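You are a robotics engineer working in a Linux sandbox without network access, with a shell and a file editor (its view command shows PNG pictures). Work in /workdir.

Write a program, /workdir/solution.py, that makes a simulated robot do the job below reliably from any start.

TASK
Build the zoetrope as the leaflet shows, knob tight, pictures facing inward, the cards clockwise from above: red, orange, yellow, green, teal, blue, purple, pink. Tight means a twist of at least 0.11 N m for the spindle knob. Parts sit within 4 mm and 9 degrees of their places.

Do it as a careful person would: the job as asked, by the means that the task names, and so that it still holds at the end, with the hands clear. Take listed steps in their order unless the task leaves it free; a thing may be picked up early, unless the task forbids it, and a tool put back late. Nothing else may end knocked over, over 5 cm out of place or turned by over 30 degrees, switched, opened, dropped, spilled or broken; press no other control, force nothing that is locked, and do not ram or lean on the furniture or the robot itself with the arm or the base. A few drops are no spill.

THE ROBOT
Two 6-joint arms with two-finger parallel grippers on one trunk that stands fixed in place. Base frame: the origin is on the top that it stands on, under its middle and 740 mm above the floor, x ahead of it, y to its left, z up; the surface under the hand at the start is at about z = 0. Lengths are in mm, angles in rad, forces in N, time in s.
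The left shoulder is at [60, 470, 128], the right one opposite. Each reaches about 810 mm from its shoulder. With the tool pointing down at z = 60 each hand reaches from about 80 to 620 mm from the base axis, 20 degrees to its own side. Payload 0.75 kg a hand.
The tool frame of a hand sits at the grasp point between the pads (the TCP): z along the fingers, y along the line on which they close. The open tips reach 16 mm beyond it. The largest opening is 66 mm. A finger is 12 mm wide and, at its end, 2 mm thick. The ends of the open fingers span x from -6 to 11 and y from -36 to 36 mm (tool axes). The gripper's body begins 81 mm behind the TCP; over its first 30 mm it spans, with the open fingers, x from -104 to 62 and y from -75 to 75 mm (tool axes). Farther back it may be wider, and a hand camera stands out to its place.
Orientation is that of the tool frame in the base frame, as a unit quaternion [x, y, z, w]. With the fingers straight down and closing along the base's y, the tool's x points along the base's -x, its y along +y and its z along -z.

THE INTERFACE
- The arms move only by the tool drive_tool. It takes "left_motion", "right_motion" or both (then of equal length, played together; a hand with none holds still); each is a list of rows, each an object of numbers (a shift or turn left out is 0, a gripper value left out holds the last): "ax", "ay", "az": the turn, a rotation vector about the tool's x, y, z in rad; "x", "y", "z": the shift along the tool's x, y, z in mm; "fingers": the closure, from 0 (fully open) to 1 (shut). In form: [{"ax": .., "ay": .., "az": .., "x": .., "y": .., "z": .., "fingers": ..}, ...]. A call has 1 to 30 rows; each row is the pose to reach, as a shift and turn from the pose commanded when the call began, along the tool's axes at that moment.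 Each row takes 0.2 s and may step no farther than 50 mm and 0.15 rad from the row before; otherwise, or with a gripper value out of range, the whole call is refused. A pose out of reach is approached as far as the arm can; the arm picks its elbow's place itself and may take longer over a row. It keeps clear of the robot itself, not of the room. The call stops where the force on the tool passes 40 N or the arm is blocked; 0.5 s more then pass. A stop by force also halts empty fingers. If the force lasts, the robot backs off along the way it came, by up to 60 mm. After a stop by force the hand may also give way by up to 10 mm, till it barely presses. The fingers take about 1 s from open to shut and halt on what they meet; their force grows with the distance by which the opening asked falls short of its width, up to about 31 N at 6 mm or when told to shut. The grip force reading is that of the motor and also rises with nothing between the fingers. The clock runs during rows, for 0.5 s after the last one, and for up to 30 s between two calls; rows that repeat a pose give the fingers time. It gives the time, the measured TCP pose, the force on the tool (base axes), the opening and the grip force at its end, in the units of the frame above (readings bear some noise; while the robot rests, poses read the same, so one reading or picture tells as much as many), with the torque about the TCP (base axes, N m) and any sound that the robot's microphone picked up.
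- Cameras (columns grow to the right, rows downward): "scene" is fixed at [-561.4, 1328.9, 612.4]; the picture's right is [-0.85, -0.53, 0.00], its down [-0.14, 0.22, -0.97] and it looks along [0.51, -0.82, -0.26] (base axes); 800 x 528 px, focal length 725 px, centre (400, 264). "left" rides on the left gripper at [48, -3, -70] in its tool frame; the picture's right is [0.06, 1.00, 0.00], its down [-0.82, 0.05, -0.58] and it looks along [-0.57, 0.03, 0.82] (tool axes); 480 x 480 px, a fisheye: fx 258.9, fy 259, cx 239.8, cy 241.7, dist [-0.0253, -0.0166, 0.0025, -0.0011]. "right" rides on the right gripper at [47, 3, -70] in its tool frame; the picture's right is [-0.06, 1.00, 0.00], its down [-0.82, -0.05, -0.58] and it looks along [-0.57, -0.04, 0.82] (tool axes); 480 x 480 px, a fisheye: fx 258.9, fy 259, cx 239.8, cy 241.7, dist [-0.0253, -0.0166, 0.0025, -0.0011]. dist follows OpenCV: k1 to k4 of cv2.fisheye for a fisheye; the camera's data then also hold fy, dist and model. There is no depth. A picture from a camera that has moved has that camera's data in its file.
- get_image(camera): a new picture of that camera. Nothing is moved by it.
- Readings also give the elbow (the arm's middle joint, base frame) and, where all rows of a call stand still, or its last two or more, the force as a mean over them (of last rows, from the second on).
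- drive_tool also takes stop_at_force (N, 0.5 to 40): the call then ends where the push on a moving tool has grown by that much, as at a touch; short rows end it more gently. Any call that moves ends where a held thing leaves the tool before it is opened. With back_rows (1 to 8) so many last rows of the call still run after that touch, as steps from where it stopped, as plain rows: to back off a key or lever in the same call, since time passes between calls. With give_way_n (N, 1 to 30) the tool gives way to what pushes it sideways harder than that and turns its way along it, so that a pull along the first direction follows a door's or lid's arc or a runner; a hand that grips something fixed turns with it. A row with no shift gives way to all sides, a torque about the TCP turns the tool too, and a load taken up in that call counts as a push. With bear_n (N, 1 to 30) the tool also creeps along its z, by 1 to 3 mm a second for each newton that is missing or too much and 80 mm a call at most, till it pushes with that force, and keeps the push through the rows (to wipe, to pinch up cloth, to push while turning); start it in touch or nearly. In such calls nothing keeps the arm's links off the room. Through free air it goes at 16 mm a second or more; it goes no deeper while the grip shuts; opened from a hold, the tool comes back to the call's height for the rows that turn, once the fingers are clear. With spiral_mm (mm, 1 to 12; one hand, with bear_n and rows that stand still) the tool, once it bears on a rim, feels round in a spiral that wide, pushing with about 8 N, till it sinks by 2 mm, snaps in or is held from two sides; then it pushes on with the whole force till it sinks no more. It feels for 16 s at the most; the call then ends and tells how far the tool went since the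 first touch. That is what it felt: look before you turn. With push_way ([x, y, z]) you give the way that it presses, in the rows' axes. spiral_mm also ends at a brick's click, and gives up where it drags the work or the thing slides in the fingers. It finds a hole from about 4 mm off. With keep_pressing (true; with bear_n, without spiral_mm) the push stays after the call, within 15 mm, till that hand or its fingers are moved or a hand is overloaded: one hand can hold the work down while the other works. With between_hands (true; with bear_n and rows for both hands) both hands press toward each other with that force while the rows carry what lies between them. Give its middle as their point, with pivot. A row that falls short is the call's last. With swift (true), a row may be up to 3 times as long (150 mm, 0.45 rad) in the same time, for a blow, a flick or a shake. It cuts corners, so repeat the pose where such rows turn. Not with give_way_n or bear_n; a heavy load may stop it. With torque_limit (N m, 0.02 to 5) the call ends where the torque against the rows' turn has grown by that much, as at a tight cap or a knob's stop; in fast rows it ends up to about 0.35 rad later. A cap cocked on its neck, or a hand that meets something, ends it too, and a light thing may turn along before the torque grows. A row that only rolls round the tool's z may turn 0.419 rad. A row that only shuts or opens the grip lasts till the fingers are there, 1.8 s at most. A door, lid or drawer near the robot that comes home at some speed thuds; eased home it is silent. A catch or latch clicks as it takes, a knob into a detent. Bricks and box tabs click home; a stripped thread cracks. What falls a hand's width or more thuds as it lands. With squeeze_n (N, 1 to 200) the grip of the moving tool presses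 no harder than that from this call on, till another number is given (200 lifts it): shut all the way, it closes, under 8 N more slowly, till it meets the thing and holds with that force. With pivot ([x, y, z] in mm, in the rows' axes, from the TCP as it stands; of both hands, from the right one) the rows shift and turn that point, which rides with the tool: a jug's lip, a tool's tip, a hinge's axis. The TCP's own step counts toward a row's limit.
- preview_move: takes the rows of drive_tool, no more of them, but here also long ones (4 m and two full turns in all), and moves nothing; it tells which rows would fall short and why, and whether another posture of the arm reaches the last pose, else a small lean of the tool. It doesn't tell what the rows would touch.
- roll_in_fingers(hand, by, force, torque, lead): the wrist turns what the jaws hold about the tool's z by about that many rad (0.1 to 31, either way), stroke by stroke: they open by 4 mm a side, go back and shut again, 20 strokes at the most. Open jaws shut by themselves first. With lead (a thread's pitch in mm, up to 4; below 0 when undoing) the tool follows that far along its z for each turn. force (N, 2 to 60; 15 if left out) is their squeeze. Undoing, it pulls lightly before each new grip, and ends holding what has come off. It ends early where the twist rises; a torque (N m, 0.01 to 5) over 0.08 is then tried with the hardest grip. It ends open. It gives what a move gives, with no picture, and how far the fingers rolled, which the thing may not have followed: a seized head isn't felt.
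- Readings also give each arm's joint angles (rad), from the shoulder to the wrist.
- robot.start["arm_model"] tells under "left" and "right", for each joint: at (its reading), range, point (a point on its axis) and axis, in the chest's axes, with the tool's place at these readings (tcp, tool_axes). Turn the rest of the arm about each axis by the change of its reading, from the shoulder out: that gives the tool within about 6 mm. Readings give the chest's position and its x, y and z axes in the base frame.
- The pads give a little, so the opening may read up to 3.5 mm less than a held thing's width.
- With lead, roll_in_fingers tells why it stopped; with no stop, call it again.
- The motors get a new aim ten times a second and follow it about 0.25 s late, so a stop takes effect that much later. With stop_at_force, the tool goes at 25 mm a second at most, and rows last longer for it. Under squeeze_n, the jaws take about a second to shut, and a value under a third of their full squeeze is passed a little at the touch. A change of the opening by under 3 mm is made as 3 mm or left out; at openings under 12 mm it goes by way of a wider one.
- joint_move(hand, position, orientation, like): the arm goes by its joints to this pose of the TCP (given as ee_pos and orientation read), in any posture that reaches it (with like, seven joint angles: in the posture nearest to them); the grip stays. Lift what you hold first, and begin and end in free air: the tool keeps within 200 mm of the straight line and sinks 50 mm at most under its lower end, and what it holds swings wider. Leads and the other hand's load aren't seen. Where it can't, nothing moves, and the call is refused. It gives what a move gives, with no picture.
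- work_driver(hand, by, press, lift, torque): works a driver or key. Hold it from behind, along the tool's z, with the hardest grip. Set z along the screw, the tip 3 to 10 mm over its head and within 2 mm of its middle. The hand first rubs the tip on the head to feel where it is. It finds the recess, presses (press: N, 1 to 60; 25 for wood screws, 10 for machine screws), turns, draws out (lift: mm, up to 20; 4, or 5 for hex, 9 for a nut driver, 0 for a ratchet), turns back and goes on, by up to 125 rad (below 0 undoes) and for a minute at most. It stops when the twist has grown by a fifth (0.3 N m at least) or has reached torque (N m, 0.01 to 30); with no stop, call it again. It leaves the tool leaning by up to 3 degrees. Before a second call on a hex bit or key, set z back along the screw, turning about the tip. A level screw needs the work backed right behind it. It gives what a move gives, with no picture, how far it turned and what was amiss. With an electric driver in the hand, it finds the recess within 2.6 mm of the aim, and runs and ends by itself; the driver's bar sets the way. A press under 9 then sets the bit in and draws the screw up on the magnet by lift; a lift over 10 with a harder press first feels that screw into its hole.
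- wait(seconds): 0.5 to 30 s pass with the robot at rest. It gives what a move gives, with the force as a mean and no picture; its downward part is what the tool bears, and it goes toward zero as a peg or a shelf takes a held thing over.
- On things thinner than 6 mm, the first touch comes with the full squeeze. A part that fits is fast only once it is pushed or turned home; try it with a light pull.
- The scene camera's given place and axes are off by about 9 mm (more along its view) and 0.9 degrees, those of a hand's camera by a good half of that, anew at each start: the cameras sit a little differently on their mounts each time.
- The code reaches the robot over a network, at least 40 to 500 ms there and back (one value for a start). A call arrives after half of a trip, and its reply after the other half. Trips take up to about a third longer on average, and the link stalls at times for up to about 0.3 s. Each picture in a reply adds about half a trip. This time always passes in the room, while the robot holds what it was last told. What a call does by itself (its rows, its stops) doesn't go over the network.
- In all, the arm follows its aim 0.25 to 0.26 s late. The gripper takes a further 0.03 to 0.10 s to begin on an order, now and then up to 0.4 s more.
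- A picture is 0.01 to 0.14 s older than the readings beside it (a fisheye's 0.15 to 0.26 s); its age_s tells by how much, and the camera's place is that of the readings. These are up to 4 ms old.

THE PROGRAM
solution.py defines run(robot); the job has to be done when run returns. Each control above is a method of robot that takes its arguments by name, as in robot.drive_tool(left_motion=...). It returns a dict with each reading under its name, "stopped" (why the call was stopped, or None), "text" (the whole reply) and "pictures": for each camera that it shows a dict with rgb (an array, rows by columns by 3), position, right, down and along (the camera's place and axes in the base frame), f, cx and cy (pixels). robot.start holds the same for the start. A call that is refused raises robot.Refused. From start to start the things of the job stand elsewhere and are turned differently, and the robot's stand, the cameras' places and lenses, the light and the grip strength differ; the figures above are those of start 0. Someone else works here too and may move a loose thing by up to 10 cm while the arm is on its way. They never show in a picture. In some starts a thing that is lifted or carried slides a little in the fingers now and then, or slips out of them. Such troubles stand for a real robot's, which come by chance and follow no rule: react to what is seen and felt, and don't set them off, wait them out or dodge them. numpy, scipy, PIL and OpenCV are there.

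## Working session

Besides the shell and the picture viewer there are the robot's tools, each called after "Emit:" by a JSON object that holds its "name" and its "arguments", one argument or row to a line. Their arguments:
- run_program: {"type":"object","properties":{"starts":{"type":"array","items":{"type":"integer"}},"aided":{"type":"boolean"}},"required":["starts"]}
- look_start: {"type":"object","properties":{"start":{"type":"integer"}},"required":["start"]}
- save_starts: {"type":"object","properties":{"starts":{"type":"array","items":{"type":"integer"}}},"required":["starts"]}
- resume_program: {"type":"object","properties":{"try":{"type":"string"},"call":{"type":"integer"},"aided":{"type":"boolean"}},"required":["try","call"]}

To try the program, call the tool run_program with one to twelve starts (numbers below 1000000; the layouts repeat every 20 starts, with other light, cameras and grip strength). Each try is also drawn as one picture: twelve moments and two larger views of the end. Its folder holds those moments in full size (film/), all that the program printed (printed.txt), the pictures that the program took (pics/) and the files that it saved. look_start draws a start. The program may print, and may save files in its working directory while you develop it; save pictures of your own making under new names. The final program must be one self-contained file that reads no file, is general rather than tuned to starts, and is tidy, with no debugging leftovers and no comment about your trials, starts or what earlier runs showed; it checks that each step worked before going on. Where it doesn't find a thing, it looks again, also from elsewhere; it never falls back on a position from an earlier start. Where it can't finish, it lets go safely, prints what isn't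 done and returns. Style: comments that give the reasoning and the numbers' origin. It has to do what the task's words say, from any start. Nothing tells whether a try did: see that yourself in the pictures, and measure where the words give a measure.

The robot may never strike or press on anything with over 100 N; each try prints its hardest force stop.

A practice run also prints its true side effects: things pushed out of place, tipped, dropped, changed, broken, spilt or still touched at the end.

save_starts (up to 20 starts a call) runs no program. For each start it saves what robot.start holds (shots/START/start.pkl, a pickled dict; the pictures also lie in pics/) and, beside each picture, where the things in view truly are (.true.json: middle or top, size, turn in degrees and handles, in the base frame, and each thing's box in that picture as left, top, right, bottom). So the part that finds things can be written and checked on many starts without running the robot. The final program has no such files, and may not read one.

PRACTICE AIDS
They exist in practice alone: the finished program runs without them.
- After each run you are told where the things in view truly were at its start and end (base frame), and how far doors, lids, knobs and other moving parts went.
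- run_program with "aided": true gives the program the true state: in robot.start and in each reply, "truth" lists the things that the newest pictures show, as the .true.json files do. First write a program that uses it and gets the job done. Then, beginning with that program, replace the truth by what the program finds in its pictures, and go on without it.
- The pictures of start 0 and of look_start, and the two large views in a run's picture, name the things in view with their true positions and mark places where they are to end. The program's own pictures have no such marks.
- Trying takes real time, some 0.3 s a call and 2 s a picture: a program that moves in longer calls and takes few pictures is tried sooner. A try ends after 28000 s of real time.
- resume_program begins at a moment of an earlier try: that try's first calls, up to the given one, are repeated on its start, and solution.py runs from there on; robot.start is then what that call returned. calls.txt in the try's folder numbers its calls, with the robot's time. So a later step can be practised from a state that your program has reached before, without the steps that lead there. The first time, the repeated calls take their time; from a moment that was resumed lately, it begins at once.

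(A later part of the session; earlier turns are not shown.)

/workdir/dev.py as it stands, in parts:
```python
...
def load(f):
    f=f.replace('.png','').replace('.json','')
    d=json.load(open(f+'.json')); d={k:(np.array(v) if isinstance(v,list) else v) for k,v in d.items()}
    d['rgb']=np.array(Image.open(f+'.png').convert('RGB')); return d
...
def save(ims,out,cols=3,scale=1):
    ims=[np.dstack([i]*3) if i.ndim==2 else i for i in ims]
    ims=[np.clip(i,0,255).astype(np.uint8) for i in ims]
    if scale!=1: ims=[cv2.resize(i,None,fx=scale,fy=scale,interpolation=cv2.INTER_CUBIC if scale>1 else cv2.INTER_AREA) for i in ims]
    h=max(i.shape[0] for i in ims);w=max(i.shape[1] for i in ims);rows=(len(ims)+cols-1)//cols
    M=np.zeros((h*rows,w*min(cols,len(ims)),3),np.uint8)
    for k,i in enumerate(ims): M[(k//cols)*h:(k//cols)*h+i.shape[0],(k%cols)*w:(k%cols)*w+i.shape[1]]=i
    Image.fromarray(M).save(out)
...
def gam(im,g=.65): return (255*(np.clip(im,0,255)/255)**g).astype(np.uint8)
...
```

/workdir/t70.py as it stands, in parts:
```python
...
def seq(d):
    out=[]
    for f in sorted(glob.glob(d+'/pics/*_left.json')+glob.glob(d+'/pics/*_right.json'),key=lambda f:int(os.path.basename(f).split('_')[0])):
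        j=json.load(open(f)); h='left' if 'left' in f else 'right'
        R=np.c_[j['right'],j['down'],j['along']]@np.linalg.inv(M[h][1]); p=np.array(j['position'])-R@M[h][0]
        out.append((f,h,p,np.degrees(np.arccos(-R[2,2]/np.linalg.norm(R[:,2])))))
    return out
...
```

Emit:
{"name": "run_program", "arguments": {
  "starts": [8004,8005,8006,8007,8008,8009,8010,8011,8016,8020,8022,8039]
}}

```text
start 8004: the program ran to its end; ended at 1138 s after 767 calls; force stops 0; side effects: none; picture: runs/056_start8004/film.png
truly, at the start (base frame, mm): bearing collar middle [211.0, -168.0, 13.0], turned -104.0 degrees; slotted turntable middle [306.0, 122.0, 22.0], turned 34.0 degrees; red picture card middle [433.0, 161.0, 49.0], turned -90.0 degrees; orange picture card middle [348.0, -199.0, 49.0], turned -90.0 degrees; yellow picture card middle [433.0, -184.0, 49.0], turned -90.0 degrees; green picture card middle [433.0, 91.0, 49.0], turned -90.0 degrees; teal picture card middle [348.0, -284.0, 49.0], turned -90.0 degrees; blue picture card middle [433.0, -324.0, 49.0], turned -90.0 degrees; purple picture card middle [433.0, 231.0, 49.0], turned -90.0 degrees; pink picture card middle [433.0, -254.0, 49.0], turned -90.0 degrees; spindle knob middle [475.0, -325.0, 14.0], turned -132.0 degrees; spindle stand middle [358.0, -49.0, 45.0], turned -90.0 degrees; zoetrope kit board middle [348.0, -49.0, 13.0], turned -90.0 degrees; zoetrope leaflet middle [648.0, -50.0, 133.0], turned -81.0 degrees
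truly, at the end (base frame, mm): slotted turntable middle [358.0, -49.0, 56.0], turned -91.0 degrees; red picture card middle [357.0, -111.0, 81.0], turned 179.0 degrees; orange picture card middle [313.0, -92.0, 81.0], turned 134.0 degrees; yellow picture card middle [296.0, -48.0, 81.0], turned 89.0 degrees; green picture card middle [315.0, -5.0, 81.0], turned 44.0 degrees; teal picture card middle [359.0, 13.0, 81.0], turned 0.0 degrees; blue picture card middle [402.0, -6.0, 81.0], turned -47.0 degrees; purple picture card middle [420.0, -50.0, 81.0], turned -92.0 degrees; pink picture card middle [401.0, -93.0, 81.0], turned -136.0 degrees; spindle knob middle [358.0, -49.0, 79.0], turned 110.0 degrees; spindle stand middle [358.0, -49.0, 45.0], turned -90.0 degrees; zoetrope kit board middle [348.0, -49.0, 13.0], turned -90.0 degrees
The zoetrope is built.

start 8005: the program ran to its end; ended at 1381 s after 774 calls; force stops 0; side effects: none; picture: runs/056_start8005/film.png
truly, at the start (base frame, mm): bearing collar middle [162.0, -183.0, 8.0], turned -127.0 degrees; slotted turntable middle [261.0, 179.0, 22.0], turned 140.0 degrees; red picture card middle [433.0, 161.0, 49.0], turned -90.0 degrees; orange picture card middle [348.0, -199.0, 49.0], turned -90.0 degrees; yellow picture card middle [433.0, -184.0, 49.0], turned -90.0 degrees; green picture card middle [433.0, 91.0, 49.0], turned -90.0 degrees; teal picture card middle [348.0, -284.0, 49.0], turned -90.0 degrees; blue picture card middle [433.0, -324.0, 49.0], turned -90.0 degrees; purple picture card middle [433.0, 231.0, 49.0], turned -90.0 degrees; pink picture card middle [433.0, -254.0, 49.0], turned -90.0 degrees; spindle knob middle [273.0, -118.0, 14.0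], turned 104.0 degrees; spindle stand middle [358.0, -49.0, 45.0], turned -90.0 degrees; zoetrope kit board middle [348.0, -49.0, 13.0], turned -90.0 degrees; zoetrope leaflet middle [608.0, 8.0, 133.0], turned -88.0 degrees
truly, at the end (base frame, mm): slotted turntable middle [358.0, -49.0, 56.0], turned -1.0 degrees; red picture card middle [356.0, -111.0, 81.0], turned 179.0 degrees; orange picture card middle [313.0, -93.0, 81.0], turned 133.0 degrees; yellow picture card middle [296.0, -49.0, 81.0], turned 89.0 degrees; green picture card middle [314.0, -5.0, 81.0], turned 44.0 degrees; teal picture card middle [359.0, 12.0, 81.0], turned 0.0 degrees; blue picture card middle [402.0, -7.0, 81.0], turned -46.0 degrees; purple picture card middle [420.0, -50.0, 81.0], turned -92.0 degrees; pink picture card middle [401.0, -94.0, 81.0], turned -136.0 degrees; spindle knob middle [358.0, -49.0, 79.0], turned 107.0 degrees; spindle stand middle [358.0, -49.0, 45.0], turned -90.0 degrees; zoetrope kit board middle [348.0, -49.0, 13.0], turned -90.0 degrees
The zoetrope is built.

start 8006: the program ran to its end; ended at 1359 s after 941 calls; force stops 0; side effects: none; picture: runs/056_start8006/film.png
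truly, at the start (base frame, mm): bearing collar middle [222.0, -131.0, 15.0], turned 47.0 degrees; slotted turntable middle [252.0, 188.0, 22.0], turned 120.0 degrees; red picture card middle [433.0, 161.0, 49.0], turned -90.0 degrees; orange picture card middle [348.0, -199.0, 49.0], turned -90.0 degrees; yellow picture card middle [433.0, -184.0, 49.0], turned -90.0 degrees; green picture card middle [433.0, 91.0, 49.0], turned -90.0 degrees; teal picture card middle [348.0, -284.0, 49.0], turned -90.0 degrees; blue picture card middle [433.0, -324.0, 49.0], turned -90.0 degrees; purple picture card middle [433.0, 231.0, 49.0], turned -90.0 degrees; pink picture card middle [433.0, -254.0, 49.0], turned -90.0 degrees; spindle knob middle [212.0, 7.0, 11.0], turned 74.0 degrees; spindle stand middle [358.0, -49.0, 45.0], turned -90.0 degrees; zoetrope kit board middle [348.0, -49.0, 13.0], turned -90.0 degrees; zoetrope leaflet middle [633.0, 58.0, 133.0], turned -89.0 degrees
truly, at the end (base frame, mm): slotted turntable middle [358.0, -48.0, 56.0], turned 3.0 degrees; red picture card middle [361.0, -110.0, 81.0], turned -177.0 degrees; orange picture card middle [317.0, -94.0, 81.0], turned 138.0 degrees; yellow picture card middle [296.0, -51.0, 81.0], turned 93.0 degrees; green picture card middle [312.0, -7.0, 81.0], turned 48.0 degrees; teal picture card middle [355.0, 13.0, 81.0], turned 3.0 degrees; blue picture card middle [400.0, -3.0, 81.0], turned -42.0 degrees; purple picture card middle [420.0, -45.0, 81.0], turned -87.0 degrees; pink picture card middle [404.0, -90.0, 81.0], turned -133.0 degrees; spindle knob middle [358.0, -49.0, 79.0], turned -104.0 degrees; spindle stand middle [358.0, -49.0, 45.0], turned -90.0 degrees; zoetrope kit board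 middle [348.0, -49.0, 13.0], turned -90.0 degrees
The zoetrope is built.

start 8007: the program ran to its end; ended at 1185 s after 925 calls; force stops 0; side effects: none; picture: runs/056_start8007/film.png
truly, at the start (base frame, mm): bearing collar middle [144.0, -52.0, 8.0], turned -139.0 degrees; slotted turntable middle [245.0, 132.0, 22.0], turned 103.0 degrees; red picture card middle [433.0, 161.0, 49.0], turned -90.0 degrees; orange picture card middle [348.0, -199.0, 49.0], turned -90.0 degrees; yellow picture card middle [433.0, -184.0, 49.0], turned -90.0 degrees; green picture card middle [433.0, 91.0, 49.0], turned -90.0 degrees; teal picture card middle [348.0, -284.0, 49.0], turned -90.0 degrees; blue picture card middle [433.0, -324.0, 49.0], turned -90.0 degrees; purple picture card middle [433.0, 231.0, 49.0], turned -90.0 degrees; pink picture card middle [433.0, -254.0, 49.0], turned -90.0 degrees; spindle knob middle [271.0, -193.0, 14.0], turned 1.0 degrees; spindle stand middle [358.0, -49.0, 45.0], turned -90.0 degrees; zoetrope kit board middle [348.0, -49.0, 13.0], turned -90.0 degrees; zoetrope leaflet middle [636.0, -34.0, 133.0], turned -93.0 degrees
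truly, at the end (base frame, mm): slotted turntable middle [358.0, -49.0, 56.0], turned -44.0 degrees; red picture card middle [360.0, -111.0, 81.0], turned -179.0 degrees; orange picture card middle [315.0, -93.0, 81.0], turned 136.0 degrees; yellow picture card middle [296.0, -50.0, 81.0], turned 91.0 degrees; green picture card middle [313.0, -6.0, 81.0], turned 46.0 degrees; teal picture card middle [357.0, 13.0, 81.0], turned 1.0 degrees; blue picture card middle [401.0, -4.0, 81.0], turned -44.0 degrees; purple picture card middle [420.0, -47.0, 81.0], turned -89.0 degrees; pink picture card middle [403.0, -91.0, 81.0], turned -134.0 degrees; spindle knob middle [358.0, -49.0, 79.0], turned 17.0 degrees; spindle stand middle [358.0, -49.0, 45.0], turned -90.0 degrees; zoetrope kit board middle [348.0, -49.0, 13.0], turned -90.0 degrees
The zoetrope is built.

start 8008: the program ran to its end; ended at 1531 s after 847 calls; force stops 0; side effects: none; picture: runs/056_start8008/film.png
truly, at the start (base frame, mm): bearing collar middle [157.0, -164.0, 8.0], turned 150.0 degrees; slotted turntable middle [269.0, 170.0, 22.0], turned -80.0 degrees; red picture card middle [433.0, 161.0, 49.0], turned -90.0 degrees; orange picture card middle [348.0, -199.0, 49.0], turned -90.0 degrees; yellow picture card middle [433.0, -184.0, 49.0], turned -90.0 degrees; green picture card middle [433.0, 91.0, 49.0], turned -90.0 degrees; teal picture card middle [348.0, -284.0, 49.0], turned -90.0 degrees; blue picture card middle [433.0, -324.0, 49.0], turned -90.0 degrees; purple picture card middle [433.0, 231.0, 49.0], turned -90.0 degrees; pink picture card middle [433.0, -254.0, 49.0], turned -90.0 degrees; spindle knob middle [476.0, -203.0, 14.0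], turned -29.0 degrees; spindle stand middle [358.0, -49.0, 45.0], turned -90.0 degrees; zoetrope kit board middle [348.0, -49.0, 13.0], turned -90.0 degrees; zoetrope leaflet middle [639.0, 68.0, 133.0], turned -92.0 degrees
truly, at the end (base frame, mm): slotted turntable middle [358.0, -49.0, 56.0], turned 136.0 degrees; red picture card middle [359.0, -111.0, 81.0], turned -179.0 degrees; orange picture card middle [315.0, -94.0, 81.0], turned 136.0 degrees; yellow picture card middle [296.0, -51.0, 81.0], turned 91.0 degrees; green picture card middle [313.0, -6.0, 81.0], turned 46.0 degrees; teal picture card middle [357.0, 13.0, 81.0], turned 1.0 degrees; blue picture card middle [401.0, -5.0, 81.0], turned -45.0 degrees; purple picture card middle [420.0, -48.0, 81.0], turned -90.0 degrees; pink picture card middle [402.0, -92.0, 81.0], turned -133.0 degrees; spindle knob middle [358.0, -49.0, 79.0], turned -147.0 degrees; spindle stand middle [358.0, -49.0, 45.0], turned -90.0 degrees; zoetrope kit board middle [348.0, -49.0, 13.0], turned -90.0 degrees
The zoetrope is built.

start 8009: the program ran to its end; ended at 1080 s after 769 calls; force stops 0; side effects: none; picture: runs/056_start8009/film.png
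truly, at the start (base frame, mm): bearing collar middle [267.0, -125.0, 15.0], turned -107.0 degrees; slotted turntable middle [316.0, 120.0, 22.0], turned -46.0 degrees; red picture card middle [433.0, 161.0, 49.0], turned -90.0 degrees; orange picture card middle [348.0, -199.0, 49.0], turned -90.0 degrees; yellow picture card middle [433.0, -184.0, 49.0], turned -90.0 degrees; green picture card middle [433.0, 91.0, 49.0], turned -90.0 degrees; teal picture card middle [348.0, -284.0, 49.0], turned -90.0 degrees; blue picture card middle [433.0, -324.0, 49.0], turned -90.0 degrees; purple picture card middle [433.0, 231.0, 49.0], turned -90.0 degrees; pink picture card middle [433.0, -254.0, 49.0], turned -90.0 degrees; spindle knob middle [369.0, -336.0, 14.0], turned -87.0 degrees; spindle stand middle [358.0, -49.0, 45.0], turned -90.0 degrees; zoetrope kit board middle [348.0, -49.0, 13.0], turned -90.0 degrees; zoetrope leaflet middle [642.0, -71.0, 133.0], turned -101.0 degrees
truly, at the end (base frame, mm): slotted turntable middle [358.0, -49.0, 56.0], turned 178.0 degrees; red picture card middle [356.0, -111.0, 81.0], turned 178.0 degrees; orange picture card middle [313.0, -91.0, 81.0], turned 133.0 degrees; yellow picture card middle [296.0, -47.0, 81.0], turned 88.0 degrees; green picture card middle [315.0, -4.0, 81.0], turned 43.0 degrees; teal picture card middle [359.0, 13.0, 81.0], turned -2.0 degrees; blue picture card middle [403.0, -6.0, 81.0], turned -47.0 degrees; purple picture card middle [420.0, -50.0, 81.0], turned -92.0 degrees; pink picture card middle [400.0, -94.0, 81.0], turned -137.0 degrees; spindle knob middle [358.0, -49.0, 79.0], turned -10.0 degrees; spindle stand middle [358.0, -49.0, 45.0], turned -90.0 degrees; zoetrope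 kit board middle [348.0, -49.0, 13.0], turned -90.0 degrees
The zoetrope is built.

start 8010: the program ran to its end; ended at 1271 s after 904 calls; force stops 0; side effects: none; picture: runs/056_start8010/film.png
truly, at the start (base frame, mm): bearing collar middle [247.0, -83.0, 15.0], turned -99.0 degrees; slotted turntable middle [311.0, 263.0, 22.0], turned 111.0 degrees; red picture card middle [433.0, 161.0, 49.0], turned -90.0 degrees; orange picture card middle [348.0, -199.0, 49.0], turned -90.0 degrees; yellow picture card middle [433.0, -184.0, 49.0], turned -90.0 degrees; green picture card middle [433.0, 91.0, 49.0], turned -90.0 degrees; teal picture card middle [348.0, -284.0, 49.0], turned -90.0 degrees; blue picture card middle [433.0, -324.0, 49.0], turned -90.0 degrees; purple picture card middle [433.0, 231.0, 49.0], turned -90.0 degrees; pink picture card middle [433.0, -254.0, 49.0], turned -90.0 degrees; spindle knob middle [437.0, -395.0, 11.0], turned -144.0 degrees; spindle stand middle [358.0, -49.0, 45.0], turned -90.0 degrees; zoetrope kit board middle [348.0, -49.0, 13.0], turned -90.0 degrees; zoetrope leaflet middle [632.0, 4.0, 133.0], turned -85.0 degrees
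truly, at the end (base frame, mm): slotted turntable middle [358.0, -49.0, 56.0], turned -37.0 degrees; red picture card middle [366.0, -110.0, 81.0], turned -172.0 degrees; orange picture card middle [320.0, -98.0, 81.0], turned 143.0 degrees; yellow picture card middle [296.0, -57.0, 81.0], turned 98.0 degrees; green picture card middle [308.0, -11.0, 81.0], turned 53.0 degrees; teal picture card middle [349.0, 12.0, 81.0], turned 7.0 degrees; blue picture card middle [395.0, 0.0, 81.0], turned -37.0 degrees; purple picture card middle [419.0, -41.0, 81.0], turned -82.0 degrees; spindle knob middle [358.0, -49.0, 79.0], turned -161.0 degrees; spindle stand middle [358.0, -49.0, 45.0], turned -90.0 degrees; zoetrope kit board middle [348.0, -49.0, 13.0], turned -90.0 degrees
The zoetrope is built.

start 8011: the program ran to its end; ended at 1183 s after 795 calls; force stops 0; side effects: none; picture: runs/056_start8011/film.png
truly, at the start (base frame, mm): bearing collar middle [225.0, -174.0, 15.0], turned 48.0 degrees; slotted turntable middle [309.0, 198.0, 22.0], turned -5.0 degrees; red picture card middle [433.0, 161.0, 49.0], turned -90.0 degrees; orange picture card middle [348.0, -199.0, 49.0], turned -90.0 degrees; yellow picture card middle [433.0, -184.0, 49.0], turned -90.0 degrees; green picture card middle [433.0, 91.0, 49.0], turned -90.0 degrees; teal picture card middle [348.0, -284.0, 49.0], turned -90.0 degrees; blue picture card middle [433.0, -324.0, 49.0], turned -90.0 degrees; purple picture card middle [433.0, 231.0, 49.0], turned -90.0 degrees; pink picture card middle [433.0, -254.0, 49.0], turned -90.0 degrees; spindle knob middle [311.0, -176.0, 14.0], turned -86.0 degrees; spindle stand middle [358.0, -49.0, 45.0], turned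 -90.0 degrees; zoetrope kit board middle [348.0, -49.0, 13.0], turned -90.0 degrees; zoetrope leaflet middle [634.0, -21.0, 133.0], turned -92.0 degrees
truly, at the end (base frame, mm): slotted turntable middle [358.0, -49.0, 56.0], turned -135.0 degrees; red picture card middle [358.0, -111.0, 81.0], turned -179.0 degrees; orange picture card middle [314.0, -93.0, 81.0], turned 136.0 degrees; yellow picture card middle [296.0, -49.0, 81.0], turned 90.0 degrees; green picture card middle [314.0, -5.0, 81.0], turned 46.0 degrees; teal picture card middle [357.0, 13.0, 81.0], turned 1.0 degrees; blue picture card middle [401.0, -5.0, 81.0], turned -45.0 degrees; purple picture card middle [420.0, -49.0, 81.0], turned -90.0 degrees; pink picture card middle [402.0, -92.0, 81.0], turned -135.0 degrees; spindle knob middle [358.0, -49.0, 79.0], turned -10.0 degrees; spindle stand middle [358.0, -49.0, 45.0], turned -90.0 degrees; zoetrope kit board middle [348.0, -49.0, 13.0], turned -90.0 degrees
The zoetrope is built.

start 8016: the program ran to its end; ended at 1289 s after 772 calls; force stops 0; side effects: none; picture: runs/056_start8016/film.png
truly, at the start (base frame, mm): bearing collar middle [182.0, -133.0, 15.0], turned -90.0 degrees; slotted turntable middle [256.0, 266.0, 22.0], turned 30.0 degrees; red picture card middle [383.0, 161.0, 49.0], turned -90.0 degrees; orange picture card middle [298.0, -199.0, 49.0], turned -90.0 degrees; yellow picture card middle [383.0, -184.0, 49.0], turned -90.0 degrees; green picture card middle [383.0, 91.0, 49.0], turned -90.0 degrees; teal picture card middle [298.0, -284.0, 49.0], turned -90.0 degrees; blue picture card middle [383.0, -324.0, 49.0], turned -90.0 degrees; purple picture card middle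 [383.0, 231.0, 49.0], turned -90.0 degrees; pink picture card middle [383.0, -254.0, 49.0], turned -90.0 degrees; spindle knob middle [414.0, -133.0, 14.0], turned 171.0 degrees; spindle stand middle [308.0, -49.0, 45.0], turned -90.0 degrees; zoetrope kit board middle [298.0, -49.0, 13.0], turned -90.0 degrees; zoetrope leaflet middle [572.0, -1.0, 133.0], turned -97.0 degrees
truly, at the end (base frame, mm): slotted turntable middle [308.0, -48.0, 56.0], turned -136.0 degrees; red picture card middle [307.0, -110.0, 81.0], turned 179.0 degrees; orange picture card middle [264.0, -91.0, 81.0], turned 134.0 degrees; yellow picture card middle [246.0, -48.0, 81.0], turned 89.0 degrees; green picture card middle [265.0, -4.0, 81.0], turned 44.0 degrees; teal picture card middle [309.0, 14.0, 81.0], turned 0.0 degrees; blue picture card middle [352.0, -5.0, 81.0], turned -46.0 degrees; purple picture card middle [370.0, -49.0, 81.0], turned -91.0 degrees; pink picture card middle [351.0, -92.0, 81.0], turned -135.0 degrees; spindle knob middle [308.0, -48.0, 79.0], turned 54.0 degrees; spindle stand middle [308.0, -48.0, 45.0], turned -90.0 degrees; zoetrope kit board middle [298.0, -49.0, 13.0], turned -90.0 degrees
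The zoetrope is built.

start 8020: the program ran to its end; ended at 1228 s after 793 calls; force stops 0; side effects: none; picture: runs/056_start8020/film.png
truly, at the start (base frame, mm): bearing collar middle [252.0, -110.0, 15.0], turned 69.0 degrees; slotted turntable middle [285.0, 259.0, 22.0], turned 104.0 degrees; red picture card middle [433.0, 161.0, 49.0], turned -90.0 degrees; orange picture card middle [348.0, -199.0, 49.0], turned -90.0 degrees; yellow picture card middle [433.0, -184.0, 49.0], turned -90.0 degrees; green picture card middle [433.0, 91.0, 49.0], turned -90.0 degrees; teal picture card middle [348.0, -284.0, 49.0], turned -90.0 degrees; blue picture card middle [433.0, -324.0, 49.0], turned -90.0 degrees; purple picture card middle [433.0, 231.0, 49.0], turned -90.0 degrees; pink picture card middle [433.0, -254.0, 49.0], turned -90.0 degrees; spindle knob middle [470.0, -397.0, 10.0], turned 97.0 degrees; spindle stand middle [358.0, -49.0, 45.0], turned -90.0 degrees; zoetrope kit board middle [348.0, -49.0, 13.0], turned -90.0 degrees; zoetrope leaflet middle [627.0, -104.0, 133.0], turned -84.0 degrees
truly, at the end (base frame, mm): slotted turntable middle [358.0, -49.0, 56.0], turned -46.0 degrees; red picture card middle [357.0, -111.0, 81.0], turned 180.0 degrees; orange picture card middle [313.0, -92.0, 81.0], turned 135.0 degrees; yellow picture card middle [296.0, -48.0, 81.0], turned 89.0 degrees; green picture card middle [314.0, -4.0, 81.0], turned 44.0 degrees; teal picture card middle [359.0, 13.0, 81.0], turned 0.0 degrees; blue picture card middle [402.0, -6.0, 81.0], turned -45.0 degrees; purple picture card middle [420.0, -49.0, 81.0], turned -91.0 degrees; pink picture card middle [401.0, -93.0, 81.0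], turned -136.0 degrees; spindle knob middle [358.0, -49.0, 79.0], turned -111.0 degrees; spindle stand middle [358.0, -49.0, 45.0], turned -90.0 degrees; zoetrope kit board middle [348.0, -49.0, 13.0], turned -90.0 degrees
The zoetrope is built.

start 8022: the program ran to its end; ended at 1326 s after 902 calls; force stops 0; side effects: none; picture: runs/056_start8022/film.png
truly, at the start (base frame, mm): bearing collar middle [209.0, -67.0, 15.0], turned -21.0 degrees; slotted turntable middle [250.0, 272.0, 22.0], turned 2.0 degrees; red picture card middle [383.0, 161.0, 49.0], turned -90.0 degrees; orange picture card middle [298.0, -199.0, 49.0], turned -90.0 degrees; yellow picture card middle [383.0, -184.0, 49.0], turned -90.0 degrees; green picture card middle [383.0, 91.0, 49.0], turned -90.0 degrees; teal picture card middle [298.0, -284.0, 49.0], turned -90.0 degrees; blue picture card middle [383.0, -324.0, 49.0], turned -90.0 degrees; purple picture card middle [383.0, 231.0, 49.0], turned -90.0 degrees; pink picture card middle [383.0, -254.0, 49.0], turned -90.0 degrees; spindle knob middle [173.0, -219.0, 14.0], turned -122.0 degrees; spindle stand middle [308.0, -49.0, 45.0], turned -90.0 degrees; zoetrope kit board middle [298.0, -49.0, 13.0], turned -90.0 degrees; zoetrope leaflet middle [603.0, 17.0, 133.0], turned -85.0 degrees
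truly, at the end (base frame, mm): slotted turntable middle [308.0, -48.0, 56.0], turned -132.0 degrees; red picture card middle [310.0, -110.0, 81.0], turned -177.0 degrees; orange picture card middle [266.0, -94.0, 81.0], turned 138.0 degrees; yellow picture card middle [246.0, -51.0, 81.0], turned 93.0 degrees; green picture card middle [262.0, -7.0, 81.0], turned 48.0 degrees; teal picture card middle [305.0, 13.0, 81.0], turned 3.0 degrees; blue picture card middle [349.0, -3.0, 81.0], turned -42.0 degrees; purple picture card middle [370.0, -45.0, 81.0], turned -87.0 degrees; pink picture card middle [354.0, -90.0, 81.0], turned -132.0 degrees; spindle knob middle [308.0, -49.0, 79.0], turned -115.0 degrees; spindle stand middle [308.0, -49.0, 45.0], turned -90.0 degrees; zoetrope kit board middle [298.0, -49.0, 13.0], turned -90.0 degrees
The zoetrope is built.

start 8039: the program ran to its end; ended at 1207 s after 826 calls; force stops 0; side effects: none; picture: runs/056_start8039/film.png
truly, at the start (base frame, mm): bearing collar middle [168.0, -106.0, 8.0], turned 169.0 degrees; slotted turntable middle [327.0, 136.0, 22.0], turned -108.0 degrees; red picture card middle [433.0, 161.0, 49.0], turned -90.0 degrees; orange picture card middle [348.0, -199.0, 49.0], turned -90.0 degrees; yellow picture card middle [433.0, -184.0, 49.0], turned -90.0 degrees; green picture card middle [433.0, 91.0, 49.0], turned -90.0 degrees; teal picture card middle [348.0, -284.0, 49.0], turned -90.0 degrees; blue picture card middle [433.0, -324.0, 49.0], turned -90.0 degrees; purple picture card middle [433.0, 231.0, 49.0], turned -90.0 degrees; pink picture card middle [433.0, -254.0, 49.0], turned -90.0 degrees; spindle knob middle [477.0, -140.0, 14.0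], turned 11.0 degrees; spindle stand middle [358.0, -49.0, 45.0], turned -90.0 degrees; zoetrope kit board middle [348.0, -49.0, 13.0], turned -90.0 degrees; zoetrope leaflet middle [644.0, -135.0, 133.0], turned -100.0 degrees
truly, at the end (base frame, mm): slotted turntable middle [358.0, -49.0, 56.0], turned 90.0 degrees; red picture card middle [357.0, -111.0, 81.0], turned 180.0 degrees; orange picture card middle [314.0, -93.0, 81.0], turned 135.0 degrees; yellow picture card middle [296.0, -49.0, 81.0], turned 89.0 degrees; green picture card middle [314.0, -5.0, 81.0], turned 45.0 degrees; teal picture card middle [358.0, 13.0, 81.0], turned 0.0 degrees; blue picture card middle [402.0, -6.0, 81.0], turned -45.0 degrees; purple picture card middle [420.0, -50.0, 81.0], turned -90.0 degrees; pink picture card middle [401.0, -93.0, 81.0], turned -136.0 degrees; spindle knob middle [358.0, -49.0, 79.0], turned -105.0 degrees; spindle stand middle [358.0, -49.0, 45.0], turned -90.0 degrees; zoetrope kit board middle [348.0, -49.0, 13.0], turned -90.0 degrees; zoetrope leaflet middle [644.0, -135.0, 133.0], turned -100.0 degrees
The zoetrope is built.
```

```bash
cd /workdir; python3 t70.py 056; python3 - <<'E'
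from t70 import *
from dev import *
S=seq('runs/056_start8010'); f=S[-1][0]; print(f,S[-1][2])
im=load(f)['rgb']; film=np.array(Image.open(sorted(glob.glob('runs/056_start8010/film/*'))[-1]).convert('RGB')); print(film.shape)
save([cv2.resize(gam(im[60:340,110:390]),None,fx=1.88,fy=1.88,interpolation=cv2.INTER_CUBIC),film],'v/a.png',2)
E
```

```text
8004 low visits r[ 209. -167.] l[306. 122.] r[ 474. -324.] | card picks 8 attempts 8
8005 low visits r[ 162. -172.] l[261. 180.] r[ 272. -109.] | card picks 8 attempts 10
8006 low visits r[ 227. -134.] l[252. 189.] r[215.   2.] r[ 277. -152.] | card picks 8 attempts 9
8007 low visits r[181.  34.] l[246. 132.] r[ 273. -197.] | card picks 8 attempts 9
8008 low visits r[ 159. -163.] l[271. 177.] r[ 475. -204.] | card picks 6 attempts 11
8009 low visits r[ 268. -125.] l[319. 126.] r[ 369. -333.] | card picks 8 attempts 8
8010 low visits r[246. -74.] l[312. 263.] r[ 428. -404.] | card picks 8 attempts 11
8011 low visits r[ 227. -177.] l[307. 196.] r[ 312. -180.] | card picks 9 attempts 9
8016 low visits r[ 182. -124.] l[257. 265.] r[ 415. -129.] | card picks 8 attempts 9
8020 low visits r[ 254. -110.] l[288. 254.] r[ 466. -399.] | card picks 9 attempts 10
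8022 low visits r[216. -74.] l[255. 274.] r[ 179. -226.] | card picks 8 attempts 9
8039 low visits r[167. -96.] l[329. 140.] r[ 475. -135.] | card picks 8 attempts 11
runs/056_start8010/pics/962_right.json [375. -66. 189.]
(400, 640, 3)
```

View /workdir/v/a.png

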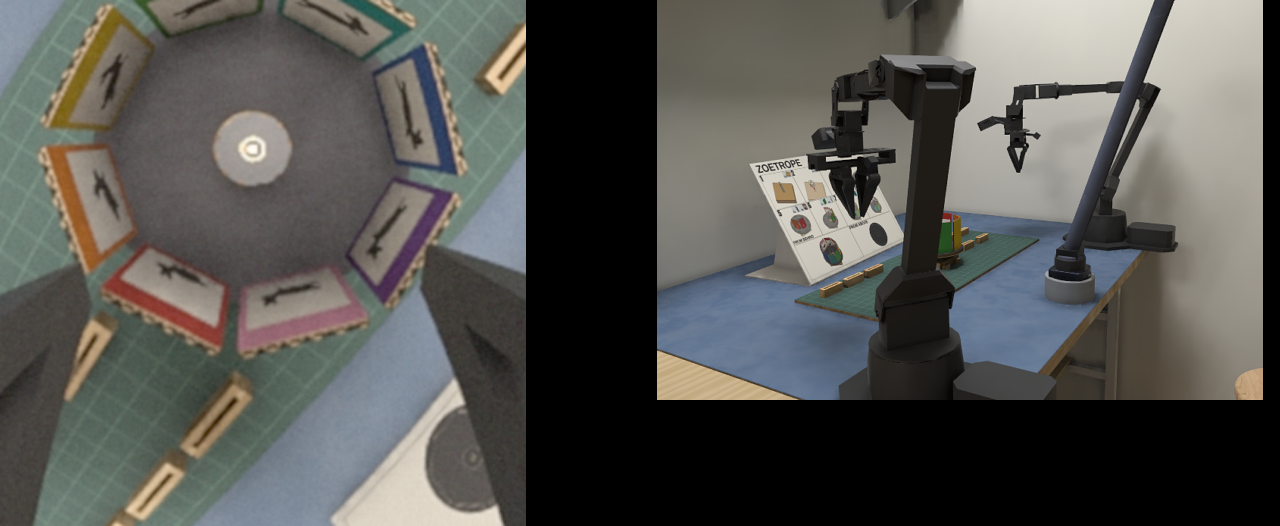

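```bash
cd /workdir && python3 - <<'E'
from t70 import *
from dev import *
S=seq('runs/056_start8006')
i=[k for k,s in enumerate(S) if s[2][2]<52 and np.linalg.norm(s[2][:2]-[215,2])<25][-1]
ims=[]
for f,h,p,l in S[i:i+6]:
    print(os.path.basename(f),p,round(l)); im=gam(load(f)['rgb'][40:280,120:360]).copy(); cv2.putText(im,'z%d'%p[2],(3,16),0,.6,(255,255,0)); ims.append(im)
save(ims,'v/a.png',6,0.85)
E
cmp solution.py final_055.py && cmp solution.py runs/056_start8039/solution.py && echo same
```

```text
150_right.json [216.   4.  19.] 2
165_right.json [ 276. -149.   38.] 32
173_right.json [ 279. -153.  126.] 2
177_right.json [ 277. -153.   68.] 2
180_right.json [ 277. -152.   44.] 2
183_right.json [ 278. -152.   23.] 2
same
```

View /workdir/v/a.png

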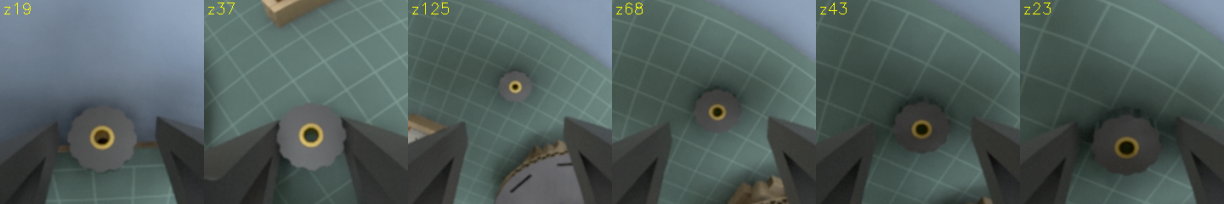

